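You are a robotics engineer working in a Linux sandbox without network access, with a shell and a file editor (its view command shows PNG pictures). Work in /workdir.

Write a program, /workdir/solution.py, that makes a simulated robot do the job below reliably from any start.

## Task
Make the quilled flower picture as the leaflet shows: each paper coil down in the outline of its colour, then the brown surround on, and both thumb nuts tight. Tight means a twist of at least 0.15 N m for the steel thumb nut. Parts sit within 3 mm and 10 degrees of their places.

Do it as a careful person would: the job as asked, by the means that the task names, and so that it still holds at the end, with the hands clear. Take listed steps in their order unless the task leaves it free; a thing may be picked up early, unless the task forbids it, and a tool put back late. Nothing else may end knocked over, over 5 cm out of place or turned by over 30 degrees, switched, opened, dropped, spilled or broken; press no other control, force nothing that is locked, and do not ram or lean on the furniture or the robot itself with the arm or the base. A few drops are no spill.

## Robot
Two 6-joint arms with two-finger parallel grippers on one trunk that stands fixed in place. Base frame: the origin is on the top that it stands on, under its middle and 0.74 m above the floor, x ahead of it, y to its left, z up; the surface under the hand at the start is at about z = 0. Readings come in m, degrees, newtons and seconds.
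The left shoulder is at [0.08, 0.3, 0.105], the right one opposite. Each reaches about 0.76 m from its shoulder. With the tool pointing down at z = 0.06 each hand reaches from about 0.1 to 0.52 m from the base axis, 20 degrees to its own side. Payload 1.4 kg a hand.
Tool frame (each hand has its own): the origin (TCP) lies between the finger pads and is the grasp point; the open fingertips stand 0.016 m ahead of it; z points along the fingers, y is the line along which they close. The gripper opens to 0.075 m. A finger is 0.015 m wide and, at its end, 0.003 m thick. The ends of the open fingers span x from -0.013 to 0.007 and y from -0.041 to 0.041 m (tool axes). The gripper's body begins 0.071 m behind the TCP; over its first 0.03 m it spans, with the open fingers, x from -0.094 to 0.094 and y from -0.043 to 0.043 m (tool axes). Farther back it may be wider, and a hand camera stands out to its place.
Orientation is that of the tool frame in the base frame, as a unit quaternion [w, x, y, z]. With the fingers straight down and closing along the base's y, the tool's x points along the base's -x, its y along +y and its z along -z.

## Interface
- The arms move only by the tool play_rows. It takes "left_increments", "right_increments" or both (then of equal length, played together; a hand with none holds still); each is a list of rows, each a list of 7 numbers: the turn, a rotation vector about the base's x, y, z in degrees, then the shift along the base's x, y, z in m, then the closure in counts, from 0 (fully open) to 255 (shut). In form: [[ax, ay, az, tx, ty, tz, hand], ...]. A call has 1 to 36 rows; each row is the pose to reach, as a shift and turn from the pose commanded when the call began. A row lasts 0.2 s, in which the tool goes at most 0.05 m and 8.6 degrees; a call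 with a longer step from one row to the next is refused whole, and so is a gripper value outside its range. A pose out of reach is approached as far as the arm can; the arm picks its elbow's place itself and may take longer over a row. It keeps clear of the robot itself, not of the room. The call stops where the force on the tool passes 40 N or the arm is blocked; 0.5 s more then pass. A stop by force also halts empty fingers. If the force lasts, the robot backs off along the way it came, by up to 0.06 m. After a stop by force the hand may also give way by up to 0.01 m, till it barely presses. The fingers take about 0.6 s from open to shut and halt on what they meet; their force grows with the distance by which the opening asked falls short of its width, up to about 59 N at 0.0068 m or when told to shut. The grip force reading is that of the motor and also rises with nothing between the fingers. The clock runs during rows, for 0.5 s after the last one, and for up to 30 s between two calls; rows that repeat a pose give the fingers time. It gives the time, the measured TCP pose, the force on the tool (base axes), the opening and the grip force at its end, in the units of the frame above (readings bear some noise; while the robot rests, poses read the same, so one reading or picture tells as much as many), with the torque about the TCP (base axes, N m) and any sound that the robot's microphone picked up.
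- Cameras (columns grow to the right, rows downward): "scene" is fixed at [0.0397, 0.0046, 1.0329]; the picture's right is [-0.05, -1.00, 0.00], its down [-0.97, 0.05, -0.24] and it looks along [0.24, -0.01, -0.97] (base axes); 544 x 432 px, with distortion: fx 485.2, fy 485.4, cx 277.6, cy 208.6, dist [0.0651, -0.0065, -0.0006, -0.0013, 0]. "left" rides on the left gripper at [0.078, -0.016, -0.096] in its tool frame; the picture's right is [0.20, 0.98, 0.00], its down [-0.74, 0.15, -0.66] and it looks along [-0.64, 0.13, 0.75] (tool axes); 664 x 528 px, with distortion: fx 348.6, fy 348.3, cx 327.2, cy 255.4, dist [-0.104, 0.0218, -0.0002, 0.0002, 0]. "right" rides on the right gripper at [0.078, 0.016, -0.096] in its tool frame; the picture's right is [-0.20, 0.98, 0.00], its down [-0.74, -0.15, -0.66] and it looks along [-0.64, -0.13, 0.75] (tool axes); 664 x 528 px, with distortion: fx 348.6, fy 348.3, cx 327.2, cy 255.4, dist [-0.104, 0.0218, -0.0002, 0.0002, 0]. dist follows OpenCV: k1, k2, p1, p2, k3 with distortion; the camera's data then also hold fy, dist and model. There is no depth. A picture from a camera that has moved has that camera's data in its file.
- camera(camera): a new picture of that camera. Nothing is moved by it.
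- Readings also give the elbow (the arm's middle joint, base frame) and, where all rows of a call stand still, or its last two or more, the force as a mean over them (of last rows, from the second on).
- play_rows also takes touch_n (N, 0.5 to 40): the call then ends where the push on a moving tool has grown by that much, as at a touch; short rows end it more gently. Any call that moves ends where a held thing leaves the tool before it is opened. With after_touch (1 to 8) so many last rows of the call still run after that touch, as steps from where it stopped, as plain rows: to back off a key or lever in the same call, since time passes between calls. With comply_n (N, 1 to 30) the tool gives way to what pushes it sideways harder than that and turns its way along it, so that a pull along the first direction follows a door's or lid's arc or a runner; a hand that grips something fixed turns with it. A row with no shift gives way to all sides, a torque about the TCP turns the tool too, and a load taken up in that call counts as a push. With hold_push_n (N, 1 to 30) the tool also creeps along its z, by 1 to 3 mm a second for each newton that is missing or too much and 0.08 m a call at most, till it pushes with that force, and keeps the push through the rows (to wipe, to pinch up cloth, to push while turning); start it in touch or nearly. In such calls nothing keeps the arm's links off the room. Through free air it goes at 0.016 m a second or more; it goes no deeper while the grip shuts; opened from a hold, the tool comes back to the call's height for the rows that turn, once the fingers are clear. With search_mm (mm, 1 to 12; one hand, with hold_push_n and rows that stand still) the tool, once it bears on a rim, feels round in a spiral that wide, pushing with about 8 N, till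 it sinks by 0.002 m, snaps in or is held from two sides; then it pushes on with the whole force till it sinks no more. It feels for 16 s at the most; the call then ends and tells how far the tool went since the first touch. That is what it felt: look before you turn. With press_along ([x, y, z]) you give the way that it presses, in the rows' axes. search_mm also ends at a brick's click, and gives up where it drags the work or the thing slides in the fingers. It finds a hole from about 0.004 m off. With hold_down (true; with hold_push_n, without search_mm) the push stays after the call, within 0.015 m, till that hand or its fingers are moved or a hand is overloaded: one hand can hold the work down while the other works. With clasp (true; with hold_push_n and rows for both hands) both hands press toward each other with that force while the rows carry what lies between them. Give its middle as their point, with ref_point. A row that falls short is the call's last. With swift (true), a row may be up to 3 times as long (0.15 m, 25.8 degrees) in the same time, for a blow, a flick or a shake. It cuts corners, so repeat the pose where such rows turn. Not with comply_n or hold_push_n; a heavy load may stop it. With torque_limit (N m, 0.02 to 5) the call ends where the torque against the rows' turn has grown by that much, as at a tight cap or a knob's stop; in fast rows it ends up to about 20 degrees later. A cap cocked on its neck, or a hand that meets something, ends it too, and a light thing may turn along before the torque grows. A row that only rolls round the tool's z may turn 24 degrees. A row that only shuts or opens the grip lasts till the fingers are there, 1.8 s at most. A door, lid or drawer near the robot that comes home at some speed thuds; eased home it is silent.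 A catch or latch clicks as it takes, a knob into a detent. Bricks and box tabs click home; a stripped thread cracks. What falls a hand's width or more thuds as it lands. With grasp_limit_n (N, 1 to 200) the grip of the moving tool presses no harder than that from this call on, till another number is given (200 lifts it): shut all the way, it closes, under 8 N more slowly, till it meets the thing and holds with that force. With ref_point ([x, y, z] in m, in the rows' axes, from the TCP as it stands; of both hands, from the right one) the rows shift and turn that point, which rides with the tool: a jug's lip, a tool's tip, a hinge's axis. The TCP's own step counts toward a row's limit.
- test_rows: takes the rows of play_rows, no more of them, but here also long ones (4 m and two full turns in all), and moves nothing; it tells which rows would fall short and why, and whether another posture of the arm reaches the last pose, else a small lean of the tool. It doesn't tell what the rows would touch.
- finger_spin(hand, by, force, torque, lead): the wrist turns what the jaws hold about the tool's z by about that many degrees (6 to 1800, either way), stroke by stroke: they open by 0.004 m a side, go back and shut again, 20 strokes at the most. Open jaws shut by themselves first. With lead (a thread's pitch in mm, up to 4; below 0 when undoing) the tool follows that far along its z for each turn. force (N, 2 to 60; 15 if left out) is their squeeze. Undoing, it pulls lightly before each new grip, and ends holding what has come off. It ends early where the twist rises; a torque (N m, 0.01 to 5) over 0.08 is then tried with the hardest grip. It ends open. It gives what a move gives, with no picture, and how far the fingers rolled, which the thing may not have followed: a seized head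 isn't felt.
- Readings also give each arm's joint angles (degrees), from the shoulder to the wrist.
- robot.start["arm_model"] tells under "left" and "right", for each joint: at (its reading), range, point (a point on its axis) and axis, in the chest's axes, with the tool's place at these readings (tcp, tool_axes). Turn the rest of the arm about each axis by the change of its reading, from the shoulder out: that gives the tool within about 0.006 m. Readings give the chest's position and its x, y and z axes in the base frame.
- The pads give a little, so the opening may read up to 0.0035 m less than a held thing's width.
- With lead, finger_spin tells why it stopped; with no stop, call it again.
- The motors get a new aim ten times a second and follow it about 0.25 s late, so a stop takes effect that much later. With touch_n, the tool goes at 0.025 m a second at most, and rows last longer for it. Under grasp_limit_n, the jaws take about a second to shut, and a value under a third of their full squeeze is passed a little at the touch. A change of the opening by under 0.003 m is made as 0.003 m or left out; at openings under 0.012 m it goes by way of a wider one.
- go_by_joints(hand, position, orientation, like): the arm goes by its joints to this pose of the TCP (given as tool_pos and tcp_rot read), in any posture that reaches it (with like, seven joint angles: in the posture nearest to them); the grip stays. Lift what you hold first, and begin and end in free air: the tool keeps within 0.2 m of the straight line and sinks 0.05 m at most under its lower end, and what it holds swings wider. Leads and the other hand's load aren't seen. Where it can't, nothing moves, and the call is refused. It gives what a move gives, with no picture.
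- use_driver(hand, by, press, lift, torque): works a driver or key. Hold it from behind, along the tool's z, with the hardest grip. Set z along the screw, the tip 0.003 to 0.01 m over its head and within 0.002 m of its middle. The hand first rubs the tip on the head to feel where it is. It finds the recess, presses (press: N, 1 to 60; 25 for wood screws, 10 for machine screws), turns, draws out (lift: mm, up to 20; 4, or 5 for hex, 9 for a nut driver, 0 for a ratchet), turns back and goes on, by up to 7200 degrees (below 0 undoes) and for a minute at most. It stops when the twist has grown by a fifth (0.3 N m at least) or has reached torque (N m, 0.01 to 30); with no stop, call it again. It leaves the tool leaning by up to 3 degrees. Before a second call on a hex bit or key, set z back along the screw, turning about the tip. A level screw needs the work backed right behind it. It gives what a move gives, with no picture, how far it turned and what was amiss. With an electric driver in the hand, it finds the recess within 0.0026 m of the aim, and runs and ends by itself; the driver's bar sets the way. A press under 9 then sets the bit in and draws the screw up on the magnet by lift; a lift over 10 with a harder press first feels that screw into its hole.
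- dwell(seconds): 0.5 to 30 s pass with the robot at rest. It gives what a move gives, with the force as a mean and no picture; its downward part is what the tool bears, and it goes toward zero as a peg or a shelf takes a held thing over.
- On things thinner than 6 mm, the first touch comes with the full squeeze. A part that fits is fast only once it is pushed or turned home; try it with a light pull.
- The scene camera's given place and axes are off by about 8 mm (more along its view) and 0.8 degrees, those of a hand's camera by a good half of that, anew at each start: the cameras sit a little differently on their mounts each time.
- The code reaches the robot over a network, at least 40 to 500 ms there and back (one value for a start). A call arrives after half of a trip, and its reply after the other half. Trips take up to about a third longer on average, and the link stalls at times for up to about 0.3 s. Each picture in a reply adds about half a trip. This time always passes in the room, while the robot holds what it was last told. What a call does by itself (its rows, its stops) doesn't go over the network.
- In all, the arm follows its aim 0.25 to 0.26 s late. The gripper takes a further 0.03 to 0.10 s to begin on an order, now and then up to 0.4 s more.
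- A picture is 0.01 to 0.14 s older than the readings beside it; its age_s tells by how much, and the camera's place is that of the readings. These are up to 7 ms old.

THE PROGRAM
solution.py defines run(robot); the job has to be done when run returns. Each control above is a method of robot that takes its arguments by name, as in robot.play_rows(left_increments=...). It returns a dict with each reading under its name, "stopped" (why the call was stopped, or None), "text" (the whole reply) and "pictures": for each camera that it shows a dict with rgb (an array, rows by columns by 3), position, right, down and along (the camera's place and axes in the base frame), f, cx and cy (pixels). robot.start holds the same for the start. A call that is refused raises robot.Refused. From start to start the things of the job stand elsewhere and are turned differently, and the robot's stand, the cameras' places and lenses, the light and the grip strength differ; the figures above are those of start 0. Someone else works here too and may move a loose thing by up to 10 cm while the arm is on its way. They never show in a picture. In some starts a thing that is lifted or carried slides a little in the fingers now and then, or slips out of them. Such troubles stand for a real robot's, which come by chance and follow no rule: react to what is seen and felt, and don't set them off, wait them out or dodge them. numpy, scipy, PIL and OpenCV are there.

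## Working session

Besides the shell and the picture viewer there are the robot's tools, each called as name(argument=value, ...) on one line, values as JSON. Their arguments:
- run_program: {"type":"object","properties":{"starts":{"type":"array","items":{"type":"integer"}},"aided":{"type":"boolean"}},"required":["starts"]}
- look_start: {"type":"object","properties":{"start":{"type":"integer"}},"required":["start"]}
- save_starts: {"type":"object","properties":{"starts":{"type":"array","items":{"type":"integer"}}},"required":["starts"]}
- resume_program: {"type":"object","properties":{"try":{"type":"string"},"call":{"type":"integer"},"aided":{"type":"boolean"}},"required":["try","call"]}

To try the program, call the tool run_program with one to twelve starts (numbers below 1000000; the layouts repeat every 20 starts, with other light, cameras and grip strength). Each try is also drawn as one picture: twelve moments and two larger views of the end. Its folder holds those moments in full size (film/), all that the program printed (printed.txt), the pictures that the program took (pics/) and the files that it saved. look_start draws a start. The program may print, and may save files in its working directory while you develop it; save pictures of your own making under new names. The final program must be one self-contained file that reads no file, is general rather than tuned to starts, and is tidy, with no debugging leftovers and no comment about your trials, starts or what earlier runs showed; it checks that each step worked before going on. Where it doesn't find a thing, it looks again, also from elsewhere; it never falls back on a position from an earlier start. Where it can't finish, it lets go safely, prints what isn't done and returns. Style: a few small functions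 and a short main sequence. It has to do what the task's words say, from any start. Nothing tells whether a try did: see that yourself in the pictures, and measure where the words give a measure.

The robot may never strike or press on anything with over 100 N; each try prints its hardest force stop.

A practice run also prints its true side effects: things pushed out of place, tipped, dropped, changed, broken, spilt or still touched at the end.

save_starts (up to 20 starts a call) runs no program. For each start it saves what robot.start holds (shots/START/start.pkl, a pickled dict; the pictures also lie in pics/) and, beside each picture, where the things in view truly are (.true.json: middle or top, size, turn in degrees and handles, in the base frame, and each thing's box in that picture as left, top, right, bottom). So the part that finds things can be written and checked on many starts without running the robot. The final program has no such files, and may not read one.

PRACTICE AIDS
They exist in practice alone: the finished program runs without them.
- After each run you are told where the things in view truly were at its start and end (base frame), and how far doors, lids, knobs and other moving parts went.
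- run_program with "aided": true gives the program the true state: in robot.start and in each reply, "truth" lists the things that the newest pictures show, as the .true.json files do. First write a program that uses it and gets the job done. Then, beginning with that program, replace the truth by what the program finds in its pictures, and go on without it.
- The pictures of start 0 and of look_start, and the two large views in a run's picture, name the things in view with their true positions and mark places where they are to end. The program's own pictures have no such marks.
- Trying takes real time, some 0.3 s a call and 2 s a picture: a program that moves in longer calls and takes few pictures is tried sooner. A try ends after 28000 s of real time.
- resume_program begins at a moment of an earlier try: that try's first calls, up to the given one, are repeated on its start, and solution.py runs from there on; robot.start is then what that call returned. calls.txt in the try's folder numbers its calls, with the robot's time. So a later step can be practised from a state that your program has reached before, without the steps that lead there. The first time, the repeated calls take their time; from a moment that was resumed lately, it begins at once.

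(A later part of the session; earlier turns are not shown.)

```bash
cd /workdir && cat src/c_arm.py src/d_things.py
```

```text
# ---------------------------------------------------------------- what stands in the way

class Ground:
    """A height map of the bench."""
    CELL, CORNER = 2, np.array([-600, -950])

    def __init__(self):
        self.map = np.zeros((600, 950), np.float32)

    def add(self, points, top, margin=0):
        cells = np.round((np.asarray(points)[:, :2] - self.CORNER) / self.CELL).astype(np.int32)
        hull = cv2.convexHull(np.ascontiguousarray(cells[:, ::-1]))
        mask = cv2.fillConvexPoly(np.zeros(self.map.shape, np.uint8), hull, 1)
        if margin:
            cv2.polylines(mask, [hull], True, 1, round(2 * margin / self.CELL))
        np.maximum(self.map, top, out=self.map, where=mask > 0)

    def height(self, points):
        cells = np.round((points[..., :2] - self.CORNER) / self.CELL).astype(int)
        return self.map[cells[..., 0].clip(0, self.map.shape[0] - 1), cells[..., 1].clip(0, self.map.shape[1] - 1)]

    def clearance(self, T, points):
        points = carried(T, points)
        return (points[..., 2] - self.height(points)).min(-1)

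    def hides(self, points, eye):
        rays = eye - points
        over = points + np.multiply.outer([1.5, 4, 7, 11, 16, 22, 30], rays / np.maximum(rays[:, 2:], 1))
        return (self.height(over) > over[..., 2]).any(0)

    def hit(self, view, pixel, above):
        """Where a pixel's ray first comes within a height of the ground."""
        ray = view.rays(pixel)[0]
        heights = np.arange(min(300, view.pose[2, 3] - 20), -1, -1.)
        points = view.pose[:3, 3] + np.outer((heights - view.pose[2, 3]) / min(ray[2], -.05), ray)
        return points[np.argmax(heights <= self.height(points) + above)]


def in_sight(marks, view, ground, distance):
    eye = view.pose[:3, 3]
    marks = marks[view.sees(marks[:, 0]) & (norm(marks[:, 0] - eye, axis=1) < distance)]
    return marks[~ground.hides(marks[:, 0], eye)]


# ---------------------------------------------------------------- the arms

UPPER_ARM, FOREARM, ELBOW_BEND = 264, 252.3, 13.76
CHAIN = (((0, 0, 0), 2, 0), ((20, 0, 0), 1, 0), ((0, 0, UPPER_ARM), 1, -ELBOW_BEND), ((0, 0, FOREARM), 1, ELBOW_BEND),
         ((0, 0, 73.7), 0, -90), ((0, 0, 0), 2, 0))
FLANGE = pose((44, 0, 166.7))
LOWEST, HIGHEST = np.array([(-110, -60, 25, -88, 2, -118), (110, 118, 175, 88, 178, 118)])
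DOWN = about(Y, 180)
FULL_OPENING, CRUISE = 75, 76


class Setback(Exception):
    """A step did not go as planned; the job goes on from what is seen then."""


def links(root, joints):
    chain = [np.broadcast_to(root, joints.shape[:-1] + (4, 4))]
    for i, (offset, axis, zero) in enumerate(CHAIN):
        chain.append(chain[-1] @ pose(offset, np.multiply.outer(joints[..., i] + zero, AXES[axis])))
    return chain + [chain[-1] @ FLANGE]


def joints_for(tool):
    """The joint angles for tool poses in the arm's own frame, and their least room to a limit."""
    wrist = tool @ inv(FLANGE)
    swing = np.arctan2(wrist[..., 1, 3], wrist[..., 0, 3])
    M = about(Z, -np.degrees(swing)) @ wrist
    pitch = np.arctan2(M[..., 0, 2], M[..., 2, 2]) % (2 * np.pi)
    out, up = M[..., 0, 3] - 20 - 73.7 * np.sin(pitch), M[..., 2, 3] - 73.7 * np.cos(pitch)
    bend = np.arccos(np.clip((out ** 2 + up ** 2 - UPPER_ARM ** 2 - FOREARM ** 2) / (2 * UPPER_ARM * FOREARM), -1, 1))
    lean = np.arctan2(out, up) - np.arctan2(FOREARM * np.sin(bend), UPPER_ARM + FOREARM * np.cos(bend))
    joints = np.degrees(np.stack([swing, lean, bend, pitch - lean - bend, np.arccos(np.clip(M[..., 1, 2], -1, 1)),
                                  np.arctan2(M[..., 1, 0], M[..., 1, 1])], -1)) + (0, 0, ELBOW_BEND, -ELBOW_BEND, 0, 0)
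    return joints, np.minimum(joints - LOWEST, HIGHEST - joints).min(-1)


class Arm:
    """An arm with its camera, and a filter for the gap between its readings and its true pose.

    The filter holds a twist of each link, each joint's sag and backlash, and a passing error of the tool."""
    LINK_DOUBT = [(20, 20, 8, .7, .7, 1.5)] + [np.r_[2, 2, 2, .3 + 2.7 * AXES[axis]] for _, axis, _ in CHAIN]
    PASSING = np.array([.6, .6, .6, .15, .15, .15])

    def __init__(self, robot, side, base):
        self.robot, self.side, self.base = robot, side, base
        self.outward = 1 if side == "left" else -1
        self.root = base @ pose((60, 300 * self.outward, 105))
        self.state = np.zeros(60)
        self.covariance = np.diag(np.r_[np.ravel(self.LINK_DOUBT), [.57] * 6, [.17] * 6, self.PASSING] ** 2)
        self.joints, self.backlash = None, np.zeros(6)
        self.closure, self.tint, self.parked = 0, np.zeros(2), False
        self.take_readings(robot.start)
        self.mount = inv(self.read) @ base @ View(robot.start["pictures"][side]).pose
        self.mount_covariance = spread(4.5, .35) ** 2

    def take_readings(self, reply):
        w, x, y, z = reply[self.side + "_tcp_rot"]
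        turn = Rotation.from_quat([x, y, z, w]).as_rotvec(degrees=True)
        self.aim = self.read = self.base @ pose(1000 * np.array(reply[self.side + "_tool_pos"]), turn)
        self.opening = 1000 * reply[self.side + "_grip_width"]
        joints = np.delete(reply[self.side + "_joint angles"], 2)
        if self.side == "left":
            joints = joints * (-1, 1, 1, 1, -1, -1) + (0, 0, 0, 0, 180, 0)
        if self.joints is not None:
            self.backlash = np.clip(self.backlash + (joints - self.joints) / .2, -1, 1)
            self.forget(.15 + norm(joints - self.joints) / 25)
        self.joints, self.reply = joints, reply

    def forget(self, amount):
        keep = np.r_[np.ones(54), np.full(6, np.exp(-amount))]
        self.state *= keep
        self.covariance *= np.outer(keep, keep)
        self.covariance[54:, 54:] += np.diag((1 - keep[-1] ** 2) * self.PASSING ** 2)

    def effects(self, joints):
        """How each entry of the filter's state twists the tool."""
        *chain, tool = links(self.root, joints)
        twists = np.zeros(joints.shape[:-1] + (7, 6, 6))
        for i, link in enumerate(chain):
            twists[..., i, :3, :3] = twists[..., i, 3:, 3:] = link[..., :3, :3]
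            twists[..., i, :3, 3:] = np.radians(np.cross(link[..., :3, :3], (tool - link)[..., :3, 3:], axis=-2))
        jacobian = np.stack([twists[..., i + 1, :, 3 + axis] for i, (_, axis, _) in enumerate(CHAIN)], -1)
        masses = ((1.2, chain[2], chain[3], 2), (1, chain[3], chain[4], 3), (.5, chain[5], chain[5], 4),
                  (.9, chain[6], tool, 6))
        torque = np.stack([sum(-.0098 * kg * np.cross(jacobian[..., 3:, j], ((a + b) / 2 - chain[j + 1])[..., :3, 3])[..., 2]
                               for kg, a, b, link in masses if link > j) for j in range(6)], -1)
        return np.concatenate([*np.moveaxis(twists, -3, 0), jacobian * torque[..., None, :], jacobian * self.backlash,
                               np.broadcast_to(np.eye(6), jacobian.shape)], -1)

    @property
    def tool(self):
        return nudge(self.read, self.effects(self.joints) @ self.state)

    def solve(self, tool):
        """The readings and joint angles that truly give these tool poses, and the room to the limits."""
        read = tool
        for _ in range(3):
            joints = joints_for(inv(self.root) @ read)[0]
            read = nudge(tool, -self.effects(joints) @ self.state)
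        return (read,) + joints_for(inv(self.root) @ read)

    # ---- looking

    def picture(self):
        view = View(self.robot.camera(camera=self.side)["pictures"][self.side], self.tint)
        self.place_camera(view)
        return view

    def place_camera(self, view):
        view.pose, view.hidden[:] = self.mount, 0
        for points in finger(1, self.opening), finger(-1, self.opening):
            for part in points[points[:, 2] >= TIP - 30], points[points[:, 2] <= TIP - 30]:
                view.cover(view.hidden, part, 2.5)
        view.cover(view.hidden, lattice((-3, -90), (-55, 55), (-61, -95)), 2)
        view.pose = self.tool @ self.mount

    def measure_mount(self, view):
        """Finds where the camera truly sits on the hand, from the fingers' outline."""
        fits = [track(view.log[..., 0], lambda T, points: view.project(points, T), finger_marks(self.opening),
                      self.mount @ pose(depth * Z), np.linalg.cholesky(self.mount_covariance), 40)
                for depth in np.array([-2, -1, 0, 1, 2]) * np.sqrt(self.mount_covariance[2, 2])]
        best = max(fits, key=lambda fit: fit.score)
        if best.found.mean() < .6:
            return False
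        self.mount, self.mount_covariance = best.pose, best.covariance + spread(.3, .02) ** 2
        self.place_camera(view)
        return True

    def locate_camera(self, view, landmarks, ground, start=None):
        """Matches the landmarks in a picture and teaches the filter; tells whether that worked."""
        tool, effects = self.tool, self.effects(self.joints)
        expected = effects @ self.covariance @ effects.T
        fit = Fit(tool if start is None else start, expected, np.zeros(1, bool), 0)
        for reach in np.clip(8 + 5 * np.sqrt(np.trace(expected[:3, :3])), 12, 40), 12, 12:
            view.pose = fit.pose @ self.mount
            marks = in_sight(landmarks, view, ground, 450)
            if len(marks) < 40 or fit.found.mean() > .7:
                break
            fit = track(view.log[..., 2], lambda T, points: view.project(points, T @ self.mount), marks, fit.pose,
                        np.linalg.cholesky(expected), reach, 5)
        worked = fit.found.sum() > 30 and fit.found.mean() > .45
        if worked:
            gain = self.covariance @ effects.T @ inv(expected)
            self.state += gain @ gap(tool, fit.pose)
            self.covariance -= gain @ (expected - fit.covariance) @ gain.T
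        view.pose = self.tool @ self.mount
        return worked

    # ---- moving

    def call(self, control, **arguments):
        try:
            self.take_readings(getattr(self.robot, control)(**arguments))
        except self.robot.Refused as refusal:
            raise Setback(f"{control} was refused: {refusal}") from None
        return self.reply

    def play(self, reads, **options):
        """Plays rows toward these readings. Friction leaves the tool off its aim, which is only partly made up."""
        twists, axes = gap(self.aim, np.array(reads)), self.base[:3, :3]
        rows = np.column_stack([twists[:, 3:] @ axes, twists[:, :3] @ axes / 1000, np.full(len(reads), self.closure)])
        reply = self.call("play_rows", **{self.side + "_increments": rows.tolist()}, **options)
        if reply["stopped"] and "torque_limit" in options:
            note("   stop", reply["stopped"])
            return False
        if reply["stopped"] or "out of reach" in reply["text"]:
            raise Setback(f"the {self.side} arm stopped: {reply['stopped'] or 'out of reach'}")
        self.aim = nudge(reads[-1], .3 * np.clip(gap(reads[-1], self.read), -2, 2))
        return True

    def follow(self, path, pace):
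        """Goes through tool poses in straight legs of at most pace mm a row."""
        rows, self.parked = [self.aim], False
        for read, step in zip(self.solve(np.array(path))[0], np.broadcast_to(pace, len(path))):
            twist = gap(rows[-1], read)
            count = int(max(norm(twist[:3]) / step, norm(twist[3:]) / 7.5)) + 1
            rows.extend(nudge(rows[-1], np.outer(np.arange(1, count + 1) / count, twist)))
        for part in np.array_split(np.array(rows[1:] + rows[-1:]), (len(rows) + 22) // 23):
            self.play(part)

    def glide(self, tool, pace=8):
        self.follow([tool], pace)

    def lifted(self, tools):
        """The poses raised to cruising height, leaning outward as far as the reach demands."""
        tools = nudge(tools, np.outer(np.maximum(0, CRUISE - (tools @ pose(TIP * Z))[:, 2, 3]), np.r_[Z, 0, 0, 0]))
        axes = unit(np.cross((tools - self.root)[:, :3, 3], Z))
        options = nudge(tools, np.multiply.outer(np.arange(0, 31, 3), np.hstack([0 * axes, axes])))
        return options[np.minimum(self.solve(options)[2], 2).argmax(0), np.arange(len(tools))]

    def route(self, stations):
        """Tool poses along straight lines between joint angles."""
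        joints = np.vstack([np.linspace(a, b, int(np.abs(b - a).sum() / 14) + 2)[1:]
                            for a, b in zip(stations, stations[1:])])
        return self.lifted(nudge(links(self.root, joints)[-1], self.effects(joints) @ self.state))

    def travel(self, tool, ground, opening=None):
        """Rises, crosses at cruising height, drawn in if something is in the way, and comes down."""
        if opening is not None:
            self.set_opening(opening)
        ends = self.lifted(np.array([self.tool, tool]))
        first, last = self.solve(ends)[1]
        tucked = [np.array([end[0], 0, 95, 78, 90, end[5]]) for end in (first, last)]
        routes = [self.route([first, *via, last]) for via in ([], tucked[:1], tucked[1:], tucked)]
        points = hand(max(self.opening, opening or 0))
        route = max(routes, key=lambda tools: min(ground.clearance(tools, points).min(), 0))
        self.follow([ends[0], *route, tool], [12] + [35] * len(route) + [12])

    def set_opening(self, opening):
        """Sets the opening for the next move."""
        self.closure = 255 * (1 - min(opening / FULL_OPENING, 1))

    def open_to(self, opening):
        self.set_opening(opening)
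        self.play([self.aim] * 2)

    def grip(self, force):
        self.closure = 255
        self.play([self.aim] * 3, grasp_limit_n=force)


# ---------------------------------------------------------------- finding coils and nuts

class Thing:
    """A coil or nut; rough while only the scene camera has seen it."""

    def __init__(self, colour, T):
        self.colour, self.shape, self.pose, self.rough = colour, SHAPES[colour], T, True

    @property
    def corners(self):
        return carried(self.pose, self.shape.corners)

    @property
    def upright(self):
        return slant(self.pose) < 50


FLIP = about(X, 180)


def resting(shape, T, level):
    """The poses lowered until the shape stands on a level."""
    lowest = carried(T, shape.corners)[..., 2].min(-1)
    return pose(np.multiply.outer(level - lowest, Z)) @ T


def fit_outline(view, shape, blob, unknown, ground):
    """Distinct resting poses whose silhouettes fit a blob, each with its misfit and doubt, the best first."""
    extent = (blob @ COMPASS.T).max(0) + .3
    may_go_on = sample(cv2.dilate(unknown, disc(7)), blob[(blob @ COMPASS.T).argmax(0)]) > 0
    middle = (blob.min(0) + blob.max(0)) / 2
    spot = ground.hit(view, middle, shape.height / 2)
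    noise = .4 + .25 * view.scale(spot)

    def misses(T):
        over = (view.project(carried(T, shape.corners)) @ COMPASS.T).max(-2) - extent
        return over * np.where(over > 0, np.where(may_go_on, .15, .6), 1) / noise

    yaws = about(Z, np.arange(0, 360, 30))
    turns = np.vstack([yaws[:1 if shape.round else 12], yaws @ about(X, 90) @ about(Z, 2 * shape.belly)])
    levels = np.unique(ground.height(spot + at_height(lattice((-14, 0, 14), (-14, 0, 14)), 0)))
    starts = np.vstack([resting(shape, pose(view.on_level(middle, level + 10)[0]) @ turns, level) for level in levels])
    options = []
    for penalty, sink, lean in ((0, .3, .7), (30, 4, 20))[:len(levels)]:
        poses, _, _, costs = settle(misses, starts, spread((8, 8, sink), (lean, lean, 20)), rounds=7, soft=3)
        sunk = ground.clearance(poses, .6 * shape.corners) - .2 * shape.height
        costs += penalty + np.minimum((sunk / (2 + sink)) ** 2, 30)
        for _ in range(3):
            best = poses[costs.argmin()]
            options.append((costs.min(), best, spread((1, 1, sink), (lean / 2, lean / 2, 3))))
            costs[norm(carried(poses, shape.corners)[:, :, None] - carried(best, shape.corners), axis=3)
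                  .min(2).max(1) < 2.5] = np.inf
    return sorted((option for option in options if option[0] < np.inf), key=lambda option: option[0])


def fit_spiral(view, shape, T, doubt, reach):
    """Fits a coil's face both ways up, as given and flipped; the way its spiral runs tells which is right."""
    starts = T @ about(Z, shape.twists[::2 if shape.round else 1])
    return [max((track_face(view, shape, start @ flip, doubt, reach) for start in starts), key=lambda fit: fit.score)
            for flip in (np.eye(4), FLIP)]


def fit_coil(view, shape, blob, unknown, ground, top=Z):
    """A blob's best pose and its misfit; where the spiral doesn't tell, the upper face is the one nearer to top."""
    options, judged = fit_outline(view, shape, blob, unknown, ground), []
    for cost, T, doubt in options:
        T = T if T[:3, 2] @ top > 0 else T @ FLIP
        if view.scale(T[:3, 3]) > 1 and cost < options[0][0] + 100:
            facing = np.clip((abs(T[:3, 2] @ unit(view.pose[:3, 3] - T[:3, 3])) - .2) / .3, 0, 1)
            given, flipped = fit_spiral(view, shape, T, doubt, 2.5)
            fit = flipped if flipped.score > max(given.score + .1, .3) else given
            cost -= 250 * facing * (fit.score - .3)
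            T = fit.pose if fit.score > .3 else T
        judged.append((cost, T))
    return min(judged, key=lambda option: option[0])


def nut_faces(view, ground, centre, radius):
    """Places near a centre where a grey disc with a black hole lies, the clearest first."""
    xs, ys = (np.arange(-r - 12, r + 12, 1.5) + c for c, r in zip(centre[:2], np.broadcast_to(radius, 2)))
    points = at_height(lattice(xs, ys), centre[2]).reshape(len(xs), len(ys), 3)
    pixels = view.project(points)
    grey, tinge = sample(view.grey, pixels), norm(sample(view.chroma, pixels), axis=-1)
    ring = np.round(5.2 * COMPASS[::2]).astype(int)
    greys, tinges = (np.array([np.roll(image, step, (0, 1)) for step in ring]) for image in (grey, tinge))
    score = (np.minimum(np.sort(greys, 0)[1] - cv2.blur(grey, (2, 2)), .7) - 2 * greys.std(0)
             - 2 * np.maximum(tinges.mean(0) - .15, 0) - 2 * np.maximum(np.median(grey) - .35 - greys.mean(0), 0))
    score = cv2.GaussianBlur(score, (0, 0), .6) - .02 * grey + .1
    peaks = (score == cv2.dilate(score, disc(15))) & (score > .25) & view.sees(points)
    return [ground.hit(view, pixels[i, j], NUT.height) - NUT.height / 2 * Z
            for i, j in sorted(np.argwhere(peaks), key=lambda peak: -score[tuple(peak)])]


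def fit_nut(view, spot):
    fit = track_face(view, NUT, pose(spot), spread((3, 3, 0), 0), 3)
    return fit.pose if fit.score > .3 else None


def track_surround(view, start, doubt, reach):
    """Fits the surround's silhouette, which is redder than all that lies round it."""
    eye, marks = (inv(start) @ view.pose)[:2, 3], []
    for polygon in PANEL, WINDOW[::-1]:
        for a, b in zip(polygon, np.roll(polygon, -1, 0)):
            wall_shows = np.linalg.det([b - a, eye - a]) < 0
            marks.append(edge(at_height([a, b], -6 if wall_shows else 6), STEP, 3, flank=.5))
    redness = view.rgb[..., 0] + 8 - np.exp(SURROUND_REDNESS + view.tint[0]) * (view.rgb[..., 1] + 8)
    return track_thing(view, np.vstack(marks), start, doubt, reach, cv2.GaussianBlur(redness, (0, 0), 1) / 50, 3)


def find_surround(view):
    """The surround's pose from a picture of the whole bench, or None."""
    cells = at_height(lattice(np.arange(-320, 320, 4), np.arange(-560, 560, 4)), 30).reshape(160, -1, 3)
    redness = sample(view.chroma, view.project(cells))[..., 0] - SURROUND_REDNESS
    redness = np.where(redness < .25, redness.clip(-.06, .06), -.06).astype(np.float32)
    yaws, matches = np.arange(-90, 90, 3), []
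    for turn in about(Z, yaws):
        local = np.abs(at_height(lattice(*[np.arange(-172, 173, 4)] * 2), 0) @ turn[:3, :2]).reshape(87, 87, 2)
        wood, band = ((local < PANEL[2] + wide).all(2) & (local > WINDOW[2] - wide).any(2) for wide in (0, 12))
        matches.append(cv2.filter2D(redness, -1, wood / wood.sum() - (band & ~wood) / (band & ~wood).sum()))
    k, i, j = np.unravel_index(np.argmax(matches), np.shape(matches))
    fit = track_surround(view, pose(cells[i, j], yaws[k] * Z), spread((4, 4, 1), (.3, .3, 2)), 5)
    return fit.pose if matches[k][i, j] > .03 and fit.found.mean() > .3 else None
```

```bash
cd /workdir && cat src/e_bench.py src/f_plan.py
```

```text
# ---------------------------------------------------------------- the bench

SURROUND_BARS = [rectangle(-105, -89, -115, 115), rectangle(89, 105, -115, 115),
                 rectangle(-105, 105, -115, -90), rectangle(-105, 105, 90, 115)]
LEAFLET_FOOT, LEAFLET_WIDTH, LEAFLET_SLOPE = 230, 420, 2.0
WORK_AREA = np.array([(-260, -540), (330, 430)])


class Bench:
    """All that is known of the room: the arms, the loose things and what is already in place."""

    def __init__(self, robot):
        self.robot, self.things, self.placed, self.surround, self.tint = robot, [], [], None, (0, 0)
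        self.panel = pose()
        view = View(robot.start["pictures"]["scene"])
        given, self.camera = view.pose, find_flower(view)
        if self.camera is None:
            raise Setback("the flower is not in sight")
        base = self.camera @ inv(given)
        origin = inv(base)[:2, 3]
        self.base = about(Z, gap(np.eye(4), base)[5]) @ pose(-np.r_[origin, 0])
        self.arms = [Arm(robot, side, self.base) for side in ("left", "right")]
        self.map_fixtures(-450, 450)

    def map_fixtures(self, leaflet_right, leaflet_left):
        self.fixed = ground = Ground()
        ground.add(BOARD, BOARD_TOP)
        ground.add(PANEL, PANEL_TOP)
        for part in rectangle(-114, 114, -20, 20), rectangle(-20, 20, -124, 124):
            ground.add(part, 25)
        for place in FLOWER:
            ground.add(rim_of(place, 3, 0), RIM_TOP)
        for stud in STUDS:
            ground.add(stud + 3.5 * COMPASS, STUD_TOP)
        for y in 190, 340:
            ground.add(rectangle(-105, 105, y - 6, y + 6), BATTEN_TOP)
        for x in range(0, 134, 4):
            ground.add(rectangle(LEAFLET_FOOT + x, 440, leaflet_right, leaflet_left), 8 + LEAFLET_SLOPE * x)
        for centre, radius in [(self.base[:2, 3], 60)] + [(arm.root[:2, 3], 48) for arm in self.arms]:
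            ground.add(centre + radius * COMPASS, 400)
        ground.add(rectangle(-600, 600, -950, -620), 600)
        ground.add(rectangle(440, 600, -950, 950), 600)
        ground.add(rectangle(-200, 600, 435, 950), 125)

    def ground(self, without=None, margin=0):
        ground = Ground()
        ground.map[:] = self.fixed.map
        for thing in self.things + self.placed:
            if thing is not without:
                ground.add(thing.corners, thing.corners[:, 2].max(), margin and margin + 2 * thing.rough)
        if self.surround is not None and self.surround is not without:
            for bar in SURROUND_BARS:
                top = carried(self.surround, at_height(bar, 6))
                ground.add(top, top[:, 2].max(), margin)
        return ground

    def park(self, arm):
        """Folds an arm out to its side, as far as there is room."""
        if not arm.parked:
            tools = arm.root @ about(Z, arm.outward * np.arange(75, -1, -15)) @ pose((180, 0, 50)) @ DOWN
            ground = self.ground()
            free = ground.clearance(tools, hand(FULL_OPENING)) > 0
            arm.travel(tools[free.argmax() if free.any() else -1], ground)
            arm.parked = True

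    def take(self, arm):
        for other in self.arms:
            if other is not arm:
                self.park(other)
        return arm

    @property
    def landmarks(self):
        marks = PANEL_MARKS.copy()
        marks[:, :3] = carried(self.panel, marks[:, :3])
        return np.vstack([GRID_MARKS, marks])

    def look(self, arm, without=None):
        """A picture that updates the hand's pose and that of the panel, which has some play in its holder."""
        view, ground = arm.picture(), self.ground(without)
        arm.locate_camera(view, self.landmarks, ground)
        fit = track_thing(view, in_sight(PANEL_MARKS, view, ground, 220), self.panel,
                          spread((.5, .5, 0), (0, 0, .3)), 2, view.log[..., 2], 3)
        if fit.found.sum() > 50 and fit.found.mean() > .6:
            self.panel = fit.pose
        return view

    def scene(self):
        view = View(self.robot.camera(camera="scene")["pictures"]["scene"], self.tint)
        view.pose = self.camera
        return view

    def board_tint(self, view):
        """A camera's colour cast, from the bare board in its picture."""
        points = at_height(lattice(np.arange(-80, 200, 12.5), np.arange(-387, 150, 12.5)), BOARD_TOP)
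        points = points[view.sees(points) & ~self.ground().hides(points, view.pose[:3, 3])]
        return np.median(sample(view.chroma, view.project(points)), 0) - BOARD_CHROMA if len(points) > 20 else 0

    def measure_room(self):
        """Fixes the scene camera's pose and colour cast, and finds where the leaflet stands."""
        for arm in self.arms:
            self.park(arm)
        view = self.scene()
        self.camera = view.pose = track(view.log[..., 2], lambda T, points: view.project(points, T),
                                        in_sight(self.landmarks, view, self.ground(), 2000), view.pose,
                                        spread(15, 1.5), 6).pose
        self.tint = self.board_tint(view)
        ys = np.arange(-500, 500, 2.)
        sheet = np.array([[(LEAFLET_FOOT + 6 + z / LEAFLET_SLOPE, y, z) for y in ys] for z in range(0, 90, 3)])
        pixels = view.project(sheet)
        white = (norm(sample(view.chroma, pixels) - self.tint, axis=-1) < .15) & (sample(view.grey, pixels) > 4.8)
        middle = ys[np.convolve(np.minimum(white.mean(0), .15), np.ones(LEAFLET_WIDTH // 2), "same").argmax()]
        self.map_fixtures(middle - LEAFLET_WIDTH / 2 - 12, middle + LEAFLET_WIDTH / 2 + 12)

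    def viewpoint(self, arm, spot, distance, yaw=0.0):
        """A reachable tool pose that shows a spot above the fingers, turned by about yaw from straight out."""
        choices = lattice(yaw + np.arange(-90, 91, 15), np.arange(0, 46, 5))
        out = spot - arm.root[:3, 3]
        tools = (pose(spot, np.degrees(np.arctan2(out[1], out[0])) * Z) @ about(Y, -choices[:, 1])
                 @ about(Z, choices[:, 0]) @ DOWN @ pose((-10, 0, -distance)))
        costs = effort(arm, tools, self.ground(), FULL_OPENING) + np.abs(choices - (yaw, 0)) @ (.2, .3)
        if costs.min() == np.inf:
            raise Setback("that spot can't be looked at")
        return tools[costs.argmin()]

    def calibrate(self, arm):
        """Looks at the flower from several sides until the hand knows its fingers and its place."""
        self.take(arm)
        fingers = places = 0
        for yaw, distance, opening in ((0, 150, 75), (60, 130, 45), (-60, 110, 30), (30, 170, 60), (-30, 120, 50)):
            arm.travel(self.viewpoint(arm, np.array([-10, 0, PANEL_TOP]), distance, yaw), self.ground(), opening)
            view = arm.picture()
            fingers += arm.measure_mount(view)
            camera = None if places else find_flower(view)
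            if places or camera is not None:
                start = None if places else camera @ inv(arm.mount)
                located = arm.locate_camera(view, self.landmarks, self.ground(), start)
                arm.tint = arm.tint + located * self.board_tint(view)
                places += located
            if fingers >= 2 and places >= 3:
                return
        if not (fingers and places):
            raise Setback(f"the {arm.side} hand can't find its bearings")

    # ---- loose things

    def painted(self, view, colour):
        """A mask of the panel's own patches of a colour, and of coils that are in place."""
        mask = np.zeros_like(view.hidden)
        for place in FLOWER:
            if place.colour == colour:
                view.cover(mask, np.vstack([rim_of(place, 1.5, z) for z in (PANEL_TOP, RIM_TOP)]), 1)
        for thing in self.placed:
            view.cover(mask, thing.corners, 2)
        for stem in STEMS if colour == "green" else []:
            view.cover(mask, at_height(np.array(stem), PANEL_TOP), 1 + 2 * view.scale(np.zeros(3)))
        return mask

    def in_work_area(self, spot):
        return (WORK_AREA[0] < spot[:2]).all() and (spot[:2] < WORK_AREA[1]).all() and spot[2] < (62 if spot[0] < LEAFLET_FOOT else 15)

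    def coil_blobs(self, view, colour, scale):
        """Blobs of a colour that may be a loose coil, with their places, and a mask of what can't be told."""
        unknown = self.painted(view, colour) | view.hidden
        found = []
        for blob in blobs(view.coloured(colour) & ~unknown, 1 + 3.5 * scale):
            spot = self.fixed.hit(view, blob.mean(0), 10)
            size = len(blob) / view.scale(spot) ** 2 / (SHAPES[colour].length * SHAPES[colour].width)
            vivid = np.percentile(norm(sample(view.chroma, blob), axis=1), 85) > 1.3 * HUES[colour][2]
            if self.in_work_area(spot) and .25 < size < 4 and vivid:
                found.append((blob, spot))
        unknown[[0, -1]] = unknown[:, [0, -1]] = 1
        return found, unknown

    def sightings(self, view, colour, scale):
        """Poses of the things of a colour that a picture shows, the clearest first."""
        if colour == "steel":
            holes = STUDS if self.surround is None else np.vstack([STUDS, carried(self.surround, at_height(STUDS, 0))[:, :2]])
            spots = nut_faces(view, self.fixed, np.r_[WORK_AREA.mean(0), 30], np.ptp(WORK_AREA, axis=0) / 2)
            return [pose(spot) for spot in spots if self.in_work_area(spot) and norm(holes - spot[:2], axis=1).min() > 9]
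        found, unknown = self.coil_blobs(view, colour, scale)
        fits = [fit_coil(view, SHAPES[colour], blob, unknown, self.fixed) for blob, _ in found]
        return [T for _, T in sorted(fits, key=lambda fit: fit[0])]

    def survey(self, view, colours=SHAPES):
        """Adds what a picture newly shows; things that are out of sight are kept."""
        for colour in colours:
            total = len(STUDS) if colour == "steel" else sum(place.colour == colour for place in FLOWER)
            loose = total - sum(thing.colour == colour for thing in self.placed)
            known = [thing for thing in self.things if thing.colour == colour]
            seen = []
            for T in self.sightings(view, colour, view.scale(view.on_level(view.middle, 25)[0])) if loose else []:
                same = [thing for thing in known if norm((thing.pose - T)[:2, 3]) < 14]
                seen.append(same[0] if same else Thing(colour, T))
            self.things = ([thing for thing in self.things if thing.colour != colour]
                           + list(dict.fromkeys(seen + known))[:loose])

    def observe(self, arm, thing):
        """Takes a close look at a thing; it is forgotten if it isn't about where it was."""
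        view, was = self.look(arm), thing.pose
        ground, T = self.ground(thing), None
        if thing.shape is NUT:
            spots = nut_faces(view, ground, was[:3, 3] + 7 * Z, 25)
            T = fit_nut(view, spots[0]) if spots else None
        else:
            found, unknown = self.coil_blobs(view, thing.colour, view.scale(was[:3, 3]))
            near = [blob for blob, spot in found if norm((spot - was[:3, 3])[:2]) < 30]
            if near:
                T = fit_coil(view, thing.shape, max(near, key=len), unknown, ground, was[:3, 2])[1]
        if T is None:
            self.things.remove(thing)
            raise Setback(f"the {thing.colour} part is not where it was")
        thing.pose, thing.rough = T, False

    def find(self, colour):
        """A loose thing of a colour; looks again with the arms away, and then with the hands, if need be."""
        def known():
            return [thing for thing in self.things if thing.colour == colour]

        self.survey(self.scene())
        if not known():
            for arm in self.arms:
                self.park(arm)
            self.survey(self.scene())
        for x, y in [] if known() else SEARCH_SPOTS:
            arm = self.take(min(self.arms, key=lambda arm: abs(arm.root[1, 3] - y)))
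            arm.travel(self.viewpoint(arm, np.array([x, y, BOARD_TOP]), 170), self.ground(), FULL_OPENING)
            self.survey(self.look(arm), [colour])
            if known():
                break
        if not known():
            raise Setback(f"no {colour} part is in sight")
        return known()


SEARCH_SPOTS = [(0, 0)] + [(x, y) for y in (-130, -280, -420, 130, 300) for x in (-110, 40, 170)]


# ---------------------------------------------------------------- planning grasps

PLAY, ROLL = 12, (40, -32)
Grasps = namedtuple("Grasps", "tools width costs rolls")
Move = namedtuple("Move", "cost arm tool width roll release final")


def effort(arm, tools, ground, opening):
    """How awkward tool poses are for an arm; infinite where it can't reach or the hand would hit something."""
    costs = np.full(tools.shape[:-2], np.inf)
    likely = joints_for(inv(arm.root) @ tools)[1] > -12
    likely[likely] = ground.clearance(tools[likely], hand(opening)) > .5
    if likely.any():
        room = arm.solve(tools[likely])[2]
        costs[likely] = np.where(room > 2.5, np.maximum(0, 12 - room), np.inf)
    return costs


def on_side(thing):
    return 50 <= slant(thing.pose) < 130


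def grasps(thing, turn, tilts, floor):
    """Tool poses, in the thing's frame, that pinch it with level jaws, floor mm above its lowest point.

    At turn 0 the jaws close across a flat thing, or on the faces of one that lies on its side.
    A positive tilt lowers the camera."""
    across = thing.pose[:3, 2 if on_side(thing) else 1]
    headings = np.degrees(np.arctan2(across[1], across[0])) + turn + np.array([-90, 90])
    if thing.shape.round and not on_side(thing):
        headings = np.arange(0, 360, 20)
    choices = lattice(headings, tilts)
    tools = about(Z, choices[:, 0]) @ DOWN @ about(Y, -choices[:, 1]) @ pose((1, 0, 5 - TIP))
    spans = tools[:, :3, 1] @ (thing.corners - thing.pose[:3, 3]).T
    touching = [np.exp(side - side.max(1, keepdims=True)) for side in (spans, -spans)]
    places = sum(weights @ thing.corners / weights.sum(1, keepdims=True) for weights in touching) / 2
    places[:, 2] = thing.corners[:, 2].min() + floor - carried(tools, finger(1, 0))[..., 2].min(1)
    return Grasps(inv(thing.pose) @ pose(places) @ tools, np.ptp(spans, axis=1).max(), .2 * np.abs(choices[:, 1]),
                  np.zeros(len(tools)))


def carrying_grasps(thing):
    """All grasps that will do to move a thing somewhere else."""
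    turns = {0: 0} if thing.shape.round and not on_side(thing) else {0: 0, 90: 8, 14: 12, -14: 12, 78: 14, 102: 14,
                                                                    66: 20, 114: 20}
    sets = [(grasps(thing, turn, range(-30, 41, 10), floor), cost + floor)
            for turn, cost in turns.items() for floor in (3, 7, 11)]
    return [found._replace(costs=found.costs + cost) for found, cost in sets]


def useful_grasps(thing):
    """The grasps that bring a thing on: into its place if it is upright, else a quarter roll toward that."""
    if thing.shape is NUT and thing.upright:
        return grasps(thing, 0, [0], 4)
    if thing.upright:
        found = grasps(thing, 0, (-10, 0, 10, 20), 9.5)
        return found._replace(costs=3 * found.costs)
    found = grasps(thing, 90, ROLL, 3)
    rolls = np.resize([ROLL[0] - ROLL[1], ROLL[1] - ROLL[0]], len(found.tools))
    after = slant(thing.pose @ found.tools @ about(Y, rolls) @ inv(found.tools))
    return found._replace(costs=np.where(after < slant(thing.pose) - 40, 8 * (rolls < 0), np.inf), rolls=rolls)


def stroke(arm, nut, held):
    """Upright tool poses that turn a nut clockwise over the wrist's range; held is its place in the tool."""
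    out = nut - arm.root[:3, 3]
    yaws = np.degrees(np.arctan2(out[1], out[0])) + np.linspace(80, -80, 23)
    return pose(nut, np.outer(yaws, Z)) @ DOWN @ pose(-held)


def ending_efforts(bench, arm, thing, found, goals):
    """For each grasp and goal, the effort of letting the thing go there."""
    if not thing.upright:
        return np.zeros((len(found.tools), 1))
    if thing.shape is NUT:
        tools = stroke(arm, goals[0, :3, 3], inv(found.tools[0])[:3, 3])
        return np.full((len(found.tools), 1), effort(arm, tools, bench.ground(thing), found.width + 7).max())
    tools = goals @ found.tools[:, None]
    return effort(arm, tools, bench.ground(thing), found.width + 7) + .03 * np.abs(arm.solve(tools)[1][..., 5])


def free_spots(bench, ground):
    """Level places with room round them, those near both arms first."""
    spots = at_height(lattice(np.arange(-230, 190, 15), np.arange(-330, 200, 15)), 0)
    spots[:, 2] = ground.height(spots)
    inner, outer = (ground.height(spots[:, None] + at_height(np.vstack([r * COMPASS for r in radii]), 0)) - spots[:, 2:]
                    for radii in ((8, 16, 24), (32, 42)))
    spots = spots[(np.abs(inner).max(1) == 0) & (outer.max(1) <= 12) & (spots[:, 2] <= PANEL_TOP)]
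    spots = spots[np.argsort(norm(spots - carried(bench.base, np.array([(260, 0, 0)])), axis=1))]
    chosen = []
    for spot in spots:
        if len(chosen) < 30 and all(norm(spot - other) > 35 for other in chosen):
            chosen.append(spot)
    return np.array(chosen)


def best_set_down(bench, arm, thing, grasp, width, roll, goals):
    """Where and how to put a thing down, rolled in the hand, so that the step after is easy: cost and pose."""
    ground = bench.ground(thing, 2)
    spots, yaws = free_spots(bench, ground), about(Z, np.arange(0, 360, 30))

    def laid(angle):
        T = thing.pose @ grasp @ about(Y, angle) @ inv(grasp)
        T[:3, 3] = 0
        return (pose(spots)[:, None] @ yaws @ resting(thing.shape, T, .5)).reshape(-1, 4, 4)

    releases, rests = laid(roll), laid(90 * np.sign(roll))
    costs = effort(arm, releases @ grasp, ground, width + PLAY)
    costs += np.repeat(.15 * np.arange(len(spots)) + 4 * (spots[:, 2] == 0), len(yaws))
    usable = np.argsort(costs)[:min(200, np.isfinite(costs).sum())]
    if not len(usable):
        return np.inf, None
    then = Thing(thing.colour, rests[usable[0]])
    found, outlook = useful_grasps(then), np.full(len(usable), 60.)
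    for other in bench.arms:
        ends = found.costs + ending_efforts(bench, other, then, found, goals).min(1)
        best = np.argsort(ends, kind="stable")[:6]
        starts = effort(other, rests[usable, None] @ found.tools[best], ground, found.width + PLAY + 4)
        outlook = np.minimum(outlook, (1.5 * starts + ends[best]).min(1) + 2 * (other is not arm))
    costs = costs[usable] + outlook
    return costs.min(), releases[usable[costs.argmin()]]


def ranked_picks(bench, thing, sets):
    """The grasps that some arm can take, the easiest first."""
    ground, picks = bench.ground(thing, 2), []
    for arm in bench.arms:
        for found in sets:
            tools = thing.pose @ found.tools
            way = np.minimum(.1 * np.abs(gap(arm.tool, tools)).sum(1), 8) + 3 * arm.parked
            costs = found.costs + way + effort(arm, tools, ground, found.width + PLAY)
            picks += [(costs[i], arm, found, i) for i in np.flatnonzero(costs < np.inf)]
    return sorted(picks, key=lambda pick: pick[0])


def plan(bench, thing, goals, direct=True):
    """The best next move: straight to a goal if possible, else a roll, else a carry to a better spot."""
    goals = (goals[:, None] @ about(Z, thing.shape.twists)).reshape(-1, 4, 4)
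    useful, moves = useful_grasps(thing), []
    picks = ranked_picks(bench, thing, [useful])
    if thing.upright:
        ends = {arm: ending_efforts(bench, arm, thing, useful, goals) for arm in bench.arms}
        moves = [Move(cost + ends[arm][i].min(), arm, thing.pose @ useful.tools[i], useful.width, 0,
                      goals[ends[arm][i].argmin()], True) for cost, arm, _, i in picks if direct]
        picks = []
    for _ in range(2):
        for cost, arm, found, i in picks[:4]:
            more, release = best_set_down(bench, arm, thing, found.tools[i], found.width, found.rolls[i], goals)
            moves.append(Move(cost + more + 40, arm, thing.pose @ found.tools[i], found.width, found.rolls[i],
                              release, False))
        best = min(moves, key=lambda move: move.cost, default=None)
        if best and best.cost < np.inf:
            return best
        picks = ranked_picks(bench, thing, carrying_grasps(thing))
    raise Setback(f"the {thing.colour} part can't be grasped")
```

```bash
cd /workdir && cat src/g_acts.py; cat dev.py; cat mk.sh build.sh
```

```text
# ---------------------------------------------------------------- moving coils and nuts

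GRIP = dict(steel=40)
COIL_GRIP = 8


def near(T, U, shift, turn):
    twist = gap(T, U)
    return norm(twist[:3]) < shift and norm(twist[3:]) < turn


def raised(T, height):
    return pose(height * Z) @ T


def approach(bench, thing, goals, direct):
    """Brings the open fingers just over a thing, planning anew after each look."""
    for _ in range(8):
        move = plan(bench, thing, goals, direct)
        arm, opening = bench.take(move.arm), move.width + PLAY
        depth = thing.corners[:, 2].max() + 4 - carried(move.tool, finger(1, opening))[:, 2].min()
        close, far = move.tool @ pose(depth / move.tool[2, 2] * Z), arm.lifted((move.tool @ pose(-45 * Z))[None])[0]
        if not thing.rough and near(arm.tool, close, 6, 12) and abs(arm.opening - opening) < 5:
            return move
        if not thing.rough and (near(arm.tool, far, 25, 30) or near(arm.tool, close, 12, 30)):
            arm.set_opening(opening)
            arm.glide(close, 12)
        else:
            arm.travel(far, bench.ground(), opening + 10)
        bench.observe(arm, thing)
    raise Setback(f"the {thing.colour} part looks different each time")


def pick(bench, thing, move):
    """Pinches a thing and gives its pose in the tool's frame."""
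    arm = move.arm
    arm.glide(move.tool, 6)
    if not near(arm.tool, move.tool, 1, 1):
        arm.glide(move.tool)
    arm.grip(GRIP.get(thing.colour, COIL_GRIP))
    held = inv(arm.tool) @ thing.pose
    held[1, 3] -= (inv(move.tool) @ thing.pose)[1, 3] * 0 + held[1, 3] * move.final
    if not move.width - 7 < arm.opening < move.width + 4:
        arm.open_to(move.width + PLAY)
        raise Setback(f"the {thing.colour} part isn't properly between the fingers")
    return held


def set_down(bench, thing, move, held):
    arm = move.arm
    tool = move.release @ inv(held)
    arm.travel(raised(tool, 10), bench.ground(thing))
    bench.look(arm, thing)
    arm.glide(tool, 5)
    arm.open_to(move.width + PLAY)
    T = arm.tool @ held
    fall = unit(np.cross(Z, T[:3, 2])) * (90 * round(slant(T) / 90) - slant(T))
    thing.pose = resting(thing.shape, nudge(T, np.r_[0, 0, 0, fall]), bench.fixed.height(T[:3, 3]))
    thing.rough = True


def in_hand(bench, arm, thing, held, slide):
    """Looks at the thing between the fingers; gives its pose in the tool's frame."""
    thing.pose = arm.tool @ held
    view = bench.look(arm)
    view.pose, view.hidden[:] = arm.mount, 0
    fit = track_face(view, thing.shape, held, spread((slide, slide / 2, 0), (0, 0, 3 * slide)), 5)
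    free = track_face(view, thing.shape, held, spread((3, .5, 3), (1, 8, 5)), 5)
    thing.pose = arm.tool @ fit.pose
    note("in hand", round(fit.score, 2), gap(held, fit.pose), "free", round(free.score, 2), gap(fit.pose, free.pose), "at", fit.pose[:3, 3], arm.opening)
    if fit.score < .4:
        raise Setback(f"the {thing.colour} part can't be seen in the hand")
    return fit.pose


def aim(thing, goal):
    """The goal, turned like the thing if that is round."""
    return goal @ about(Z, gap(goal, thing.pose)[5]) if thing.shape.round else goal


def seat(bench, thing, move, held):
    arm = move.arm
    held = in_hand(bench, arm, thing, held, 1.5)
    goal = move.release
    arm.travel(raised(goal, 22) @ inv(held), bench.ground(thing))
    for height in 13, 9, 8.5, 0, None:
        held = in_hand(bench, arm, thing, held, .7)
        goal = aim(thing, goal)
        note("  off", gap(bench.panel @ goal, thing.pose), arm.reply[arm.side + "_ft_force"])
        if height is not None:
            arm.glide(raised(bench.panel @ goal, height) @ inv(held), 4)
    arm.open_to(move.width + 7)
    arm.glide(arm.lifted(raised(arm.tool, 25)[None])[0])
    view = bench.look(arm)
    goal = bench.panel @ goal
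    fit = track_face(view, thing.shape, goal, spread((2, 2, 0), (0, 0, 8)), 5)
    note("  seated", round(fit.score, 2), gap(goal, fit.pose), gap(goal, track_face(view, thing.shape, goal, spread(4, 10), 5).pose))
    thing.pose = fit.pose
    return True


def bring(bench, colour, goal, finish):
    """Gets a loose thing of a colour into its place, over as many moves as that takes."""
    thing = None
    for _ in range(5):
        try:
            if thing not in bench.things:
                thing = min(bench.find(colour), key=lambda found: norm((found.pose - goal)[:2, 3]))
            move = approach(bench, thing, goal[None], True)
            note(colour, move.arm.side, "final" if move.final else "relay", move.roll, thing.pose[:3, 3], round(slant(thing.pose)), "tilt", round(180 - slant(move.tool)))
            held = pick(bench, thing, move)
            if not move.final:
                set_down(bench, thing, move, held)
            elif finish(bench, thing, move, held):
                bench.things.remove(thing)
                bench.placed.append(thing)
                return True
        except Setback as setback:
            print(setback)
            for arm in bench.arms:
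                if arm.closure == 255:
                    arm.open_to(FULL_OPENING)
    return False


# ---------------------------------------------------------------- the surround

HOME = pose((0, 0, PANEL_TOP + 6))
HOLES, BAR_WIDTH = at_height(STUDS, 0), 25
STAGES = ((27, 34), (18, 28), (16, 16), (14.5, 14.5), (8, 8), (1, 1))


def surround_grasp(bench):
    """The easiest grasp across a hole: the arm, the surround turned so that it is the first hole, grasp and home."""
    ground, options = bench.ground(bench.surround), []
    for turn, heading, tilt, end in lattice((0, 180), (0, 180), (-10, 0, 10, 20), (0, 180)):
        start, home = bench.surround @ about(Z, turn), HOME @ about(Z, end)
        grasp = pose(HOLES[0] + (abs(tilt) / 10 - 3) * Z, heading * Z) @ DOWN @ about(Y, -tilt) @ pose(-TIP * Z)
        tools = np.array([raised(T, height) @ grasp for T in (start, home) for height in (0, 45)])
        cost = .3 * abs(tilt) + norm(gap(start, home)[3:])
        options += [(cost + effort(arm, tools, ground, BAR_WIDTH + 8).sum(), arm, start, grasp, home)
                    for arm in bench.arms]
    cost, *best = min(options, key=lambda option: option[0])
    if cost == np.inf:
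        raise Setback("the surround can't be grasped")
    return best


def see_surround(bench, arm, doubt, reach):
    """Fits the surround; where it lies about flat on its battens, it is taken to lie exactly so."""
    view = bench.look(arm)
    fit = track_surround(view, bench.surround, doubt, reach)
    if abs(fit.pose[2, 3] - BATTEN_TOP - 6) < 3.5 and slant(fit.pose) < 2.5:
        x, y = fit.pose[:2, 3]
        flat = pose((x, y, BATTEN_TOP + 6), np.degrees(np.arctan2(fit.pose[1, 0], fit.pose[0, 0])) * Z)
        fit = track_surround(view, flat, spread((1, 1, 0), (0, 0, .5)), 2)
    note("surround", round(fit.found.mean(), 2), len(fit.found), gap(bench.surround, fit.pose), np.sqrt(np.diag(fit.covariance)) * 10)
    if fit.found.mean() < .3:
        raise Setback("the surround is not where it was")
    bench.surround = fit.pose


def hung(home, near, far):
    """The surround with the hole in the hand and the other hole so far above their places."""
    return home @ pose((near + far) / 2 * Z, np.degrees((near - far) / np.ptp(STUDS[:, 1])) * X)


def surround_in_hand(bench, arm, held):
    """Looks how the surround hangs; it can slide along the jaws and swing about them."""
    bench.surround = arm.tool @ held
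    view = bench.look(arm)
    view.pose = arm.mount
    hole = track_thing(view, hole_marks(STUDS[0], 3.8, 6), held, spread((1.5, .5, 0), 0), 4)
    note("  hole", round(hole.score, 2), gap(held, hole.pose)[:2])
    held, doubt = hole.pose if hole.score > .7 else held, spread(0, (1, 1, .1))
    doubt[:3, 3:] = np.radians(np.cross(doubt[3:, 3:], held[:3, 3] - carried(held, HOLES + 6 * Z)[0])).T
    fit = track_surround(view, held, doubt, 3)
    note("  in hand", round(fit.found.mean(), 2), len(fit.found), gap(held, fit.pose)[3:])
    bench.surround = arm.tool @ fit.pose
    return fit.pose


def lay_surround(bench):
    arm, bench.surround, grasp, home = surround_grasp(bench)
    note(arm.side, grasp[:3, 3], gap(DOWN, grasp))
    bench.take(arm).travel(bench.viewpoint(arm, bench.surround[:3, 3], 150), bench.ground(), FULL_OPENING)
    see_surround(bench, arm, spread((4, 4, 1), (.4, .4, 2)), 6)
    arm.travel(raised(bench.surround, 20) @ grasp, bench.ground(), BAR_WIDTH + 14)
    bench.look(arm)
    arm.glide(bench.surround @ grasp, 6)
    arm.glide(bench.surround @ grasp, 6)
    bench.look(arm)
    arm.grip(200)
    held = inv(arm.tool) @ bench.surround
    held = nudge(held, [0, -carried(held, HOLES)[0, 1], 0, 0, 0, 0])
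    note("opening", arm.opening)
    arm.glide(hung(bench.surround, 38, 42) @ inv(held), 8)
    held = surround_in_hand(bench, arm, held)
    arm.glide(hung(home, 34, 40) @ inv(held), 15)
    stage = misses = 0
    held = surround_in_hand(bench, arm, held)
    for _ in range(30):
        goal = hung(bench.panel @ home, *STAGES[stage])
        arm.glide(goal @ inv(held), 4)
        held = surround_in_hand(bench, arm, held)
        off = carried(bench.surround, HOLES) - carried(hung(bench.panel @ home, *STAGES[stage]), HOLES)
        note("stage", stage, misses, off[0], off[1], arm.reply[arm.side + "_ft_force"], gap(pose(), bench.panel)[[0, 1, 5]])
        if off[:, 2].max() > 3:
            stage, misses = max(stage - 1, 0), misses + 1
        elif stage not in (0, 3) or np.abs(off[:, :2]).max() < .7:
            stage += 1
            if stage == len(STAGES):
                break
    arm.open_to(BAR_WIDTH + 8)
    arm.glide(raised(arm.tool, 45))
    arm.travel(bench.viewpoint(arm, home[:3, 3], 150), bench.ground(), FULL_OPENING)
    bench.surround = bench.panel @ home
    see_surround(bench, arm, spread((2, 2, 6), (2, 1, 1)), 8)
    note("  laid", gap(bench.panel @ home, bench.surround))


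# ---------------------------------------------------------------- the nuts

def screw_on(bench, thing, move, held):
    arm, top = move.arm, move.release[:3, 3]
    held = in_hand(bench, arm, thing, held, 1.5)

    def over(height):
        return stroke(arm, carried(bench.panel, top[None])[0] + height * Z, held[:3, 3])

    arm.travel(over(10)[0], bench.ground(thing))
    held = in_hand(bench, arm, thing, held, .7)
    height = 2.5
    for _ in range(12):
        arm.glide(over(height)[0], 4)
        held = in_hand(bench, arm, thing, held, .7)
        off = gap(over(height)[0], arm.tool)
        note("  off", height, off, arm.reply[arm.side + "_ft_force"])
        if height < 0 and off[2] < 3.5:
            break
        height = -7 if height > 0 and norm(off[:2]) < .7 else 2.5
    height = -7
    for count in range(20):
        free = arm.play(arm.solve(over(height)[1:])[0], torque_limit=.3)
        note("  turned", count, arm.joints[5], gap(over(height)[-1], arm.tool), arm.reply[arm.side + "_ft_force"], arm.reply[arm.side + "_ft_torque"], arm.opening)
        arm.open_to(move.width + 8)
        if not free:
            break
        arm.follow(over(height)[:1 + np.abs(gap(over(height), arm.tool)[:, 5]).argmin()][::-1], 8)
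        thing.pose = pose(carried(bench.panel, top[None])[0] + height * Z)
        view = bench.look(arm)
        fit = track_face(view, NUT, thing.pose, spread((.2, .2, 3), 0), 5)
        note("  nut", round(fit.score, 2), fit.pose[:3, 3], gap(over(height)[0], arm.tool), gap(pose(), bench.panel)[[0, 1, 5]])
        height = np.clip(fit.pose[2, 3] - top[2] - 1, -12, -7)
        arm.grip(30)
    arm.set_opening(40)
    arm.glide(raised(arm.tool, 30))
    bench.look(arm)
    return True


def note(*words):
    print(*[np.round(w, 1) if isinstance(w, np.ndarray) else w for w in words])


def run(robot):
    bench = Bench(robot)
    bench.measure_room()
    view = bench.scene()
    bench.surround = find_surround(view)
    note("surround", gap(pose((0, 265, 30)), bench.surround))
    bench.survey(view)
    for arm in bench.arms:
        bench.calibrate(arm)
    for place in FLOWER[8:9]:
        bring(bench, place.colour, place.pose, seat)
    lay_surround(bench)
    bench.fixed.map[bench.fixed.map == STUD_TOP] = SURROUND_TOP
    for stud in STUDS[:1]:
        bring(bench, "steel", pose(np.r_[stud, STUD_TOP + NUT.height / 2]), screw_on)


# ======== development wrapper
import pickle as _pickle, time as _time, traceback as _tb, builtins as _bi, zlib as _zlib, base64 as _b64, io as _io
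_run = run
STATE = None


class _Proxy:
    def __init__(self, robot):
        self._r, self.start, self.Refused = robot, robot.start, robot.Refused
        self.log = [("start", {}, self._strip(robot.start))]

    def _strip(self, r):
        r = dict(r)
        if r.get("pictures"):
            r["pictures"] = {k: {a: b for a, b in p.items() if a != "rgb"} for k, p in r["pictures"].items()}
        return r

    def __getattr__(self, name):
        def call(**kw):
            try:
                r = getattr(self._r, name)(**kw)
            except self.Refused as e:
                self.log.append((name, kw, str(e)))
                raise
            self.log.append((name, kw, self._strip(r)))
            return r
        return call


def print(*words):
    _bi.print(f"[{len(_P.log) - 1}]", *[np.round(w, 1) if isinstance(w, np.ndarray) else round(w, 2) if isinstance(w, float) else w for w in words])


note = print


def _plain(o):
    if isinstance(o, (Bench, Arm, Thing, Ground)):
        return ("@", type(o).__name__, {k: _plain(v) for k, v in vars(o).items() if k not in ("robot", "shape", "reply")})
    return [_plain(v) for v in o] if isinstance(o, list) else o


def _live(o, robot):
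    if isinstance(o, tuple) and len(o) == 3 and isinstance(o[0], str) and o[0] == "@":
        x = object.__new__(globals()[o[1]])
        vars(x).update({k: _live(v, robot) for k, v in o[2].items()}, robot=robot, reply=robot.start)
        if o[1] == "Thing":
            x.shape = SHAPES[x.colour]
        return x
    return [_live(v, robot) for v in o] if isinstance(o, list) else o


def checkpoint(bench):
    if type(_P._r).__name__ != "Replay":
        open(f"ckpt_{len(_P.log) - 1}.txt", "w").write(_b64.b64encode(_zlib.compress(_pickle.dumps(_plain(bench)))).decode())


def restored(robot):
    return _live(_pickle.loads(_zlib.decompress(_b64.b64decode(STATE))), robot)


def _checked(f):
    def g(bench, *a):
        checkpoint(bench)
        return f(bench, *a)
    return g


bring, lay_surround = _checked(bring), _checked(lay_surround)


def run(robot):
    global _P
    np.set_printoptions(suppress=True, linewidth=200)
    _P = _Proxy(robot)
    t0 = _time.process_time()
    try:
        _run(_P) if STATE is None else resume(restored(_P))
    except Exception:
        _bi.print(_tb.format_exc())
    finally:
        print("cpu", round(_time.process_time() - t0), "robot time", [r["time"] for _, _, r in _P.log if isinstance(r, dict) and "time" in r][-1])
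        if type(robot).__name__ != "Replay":
            _pickle.dump(_P.log, open("log.pkl", "wb"))
# mk.sh experiment.py checkpoint.txt
sh build.sh; (cat $1; echo; echo "STATE = '$(cat $2)'") >> solution.py
cat src/?_*.py > quill.py
cat quill.py dev.py > solution.py
```

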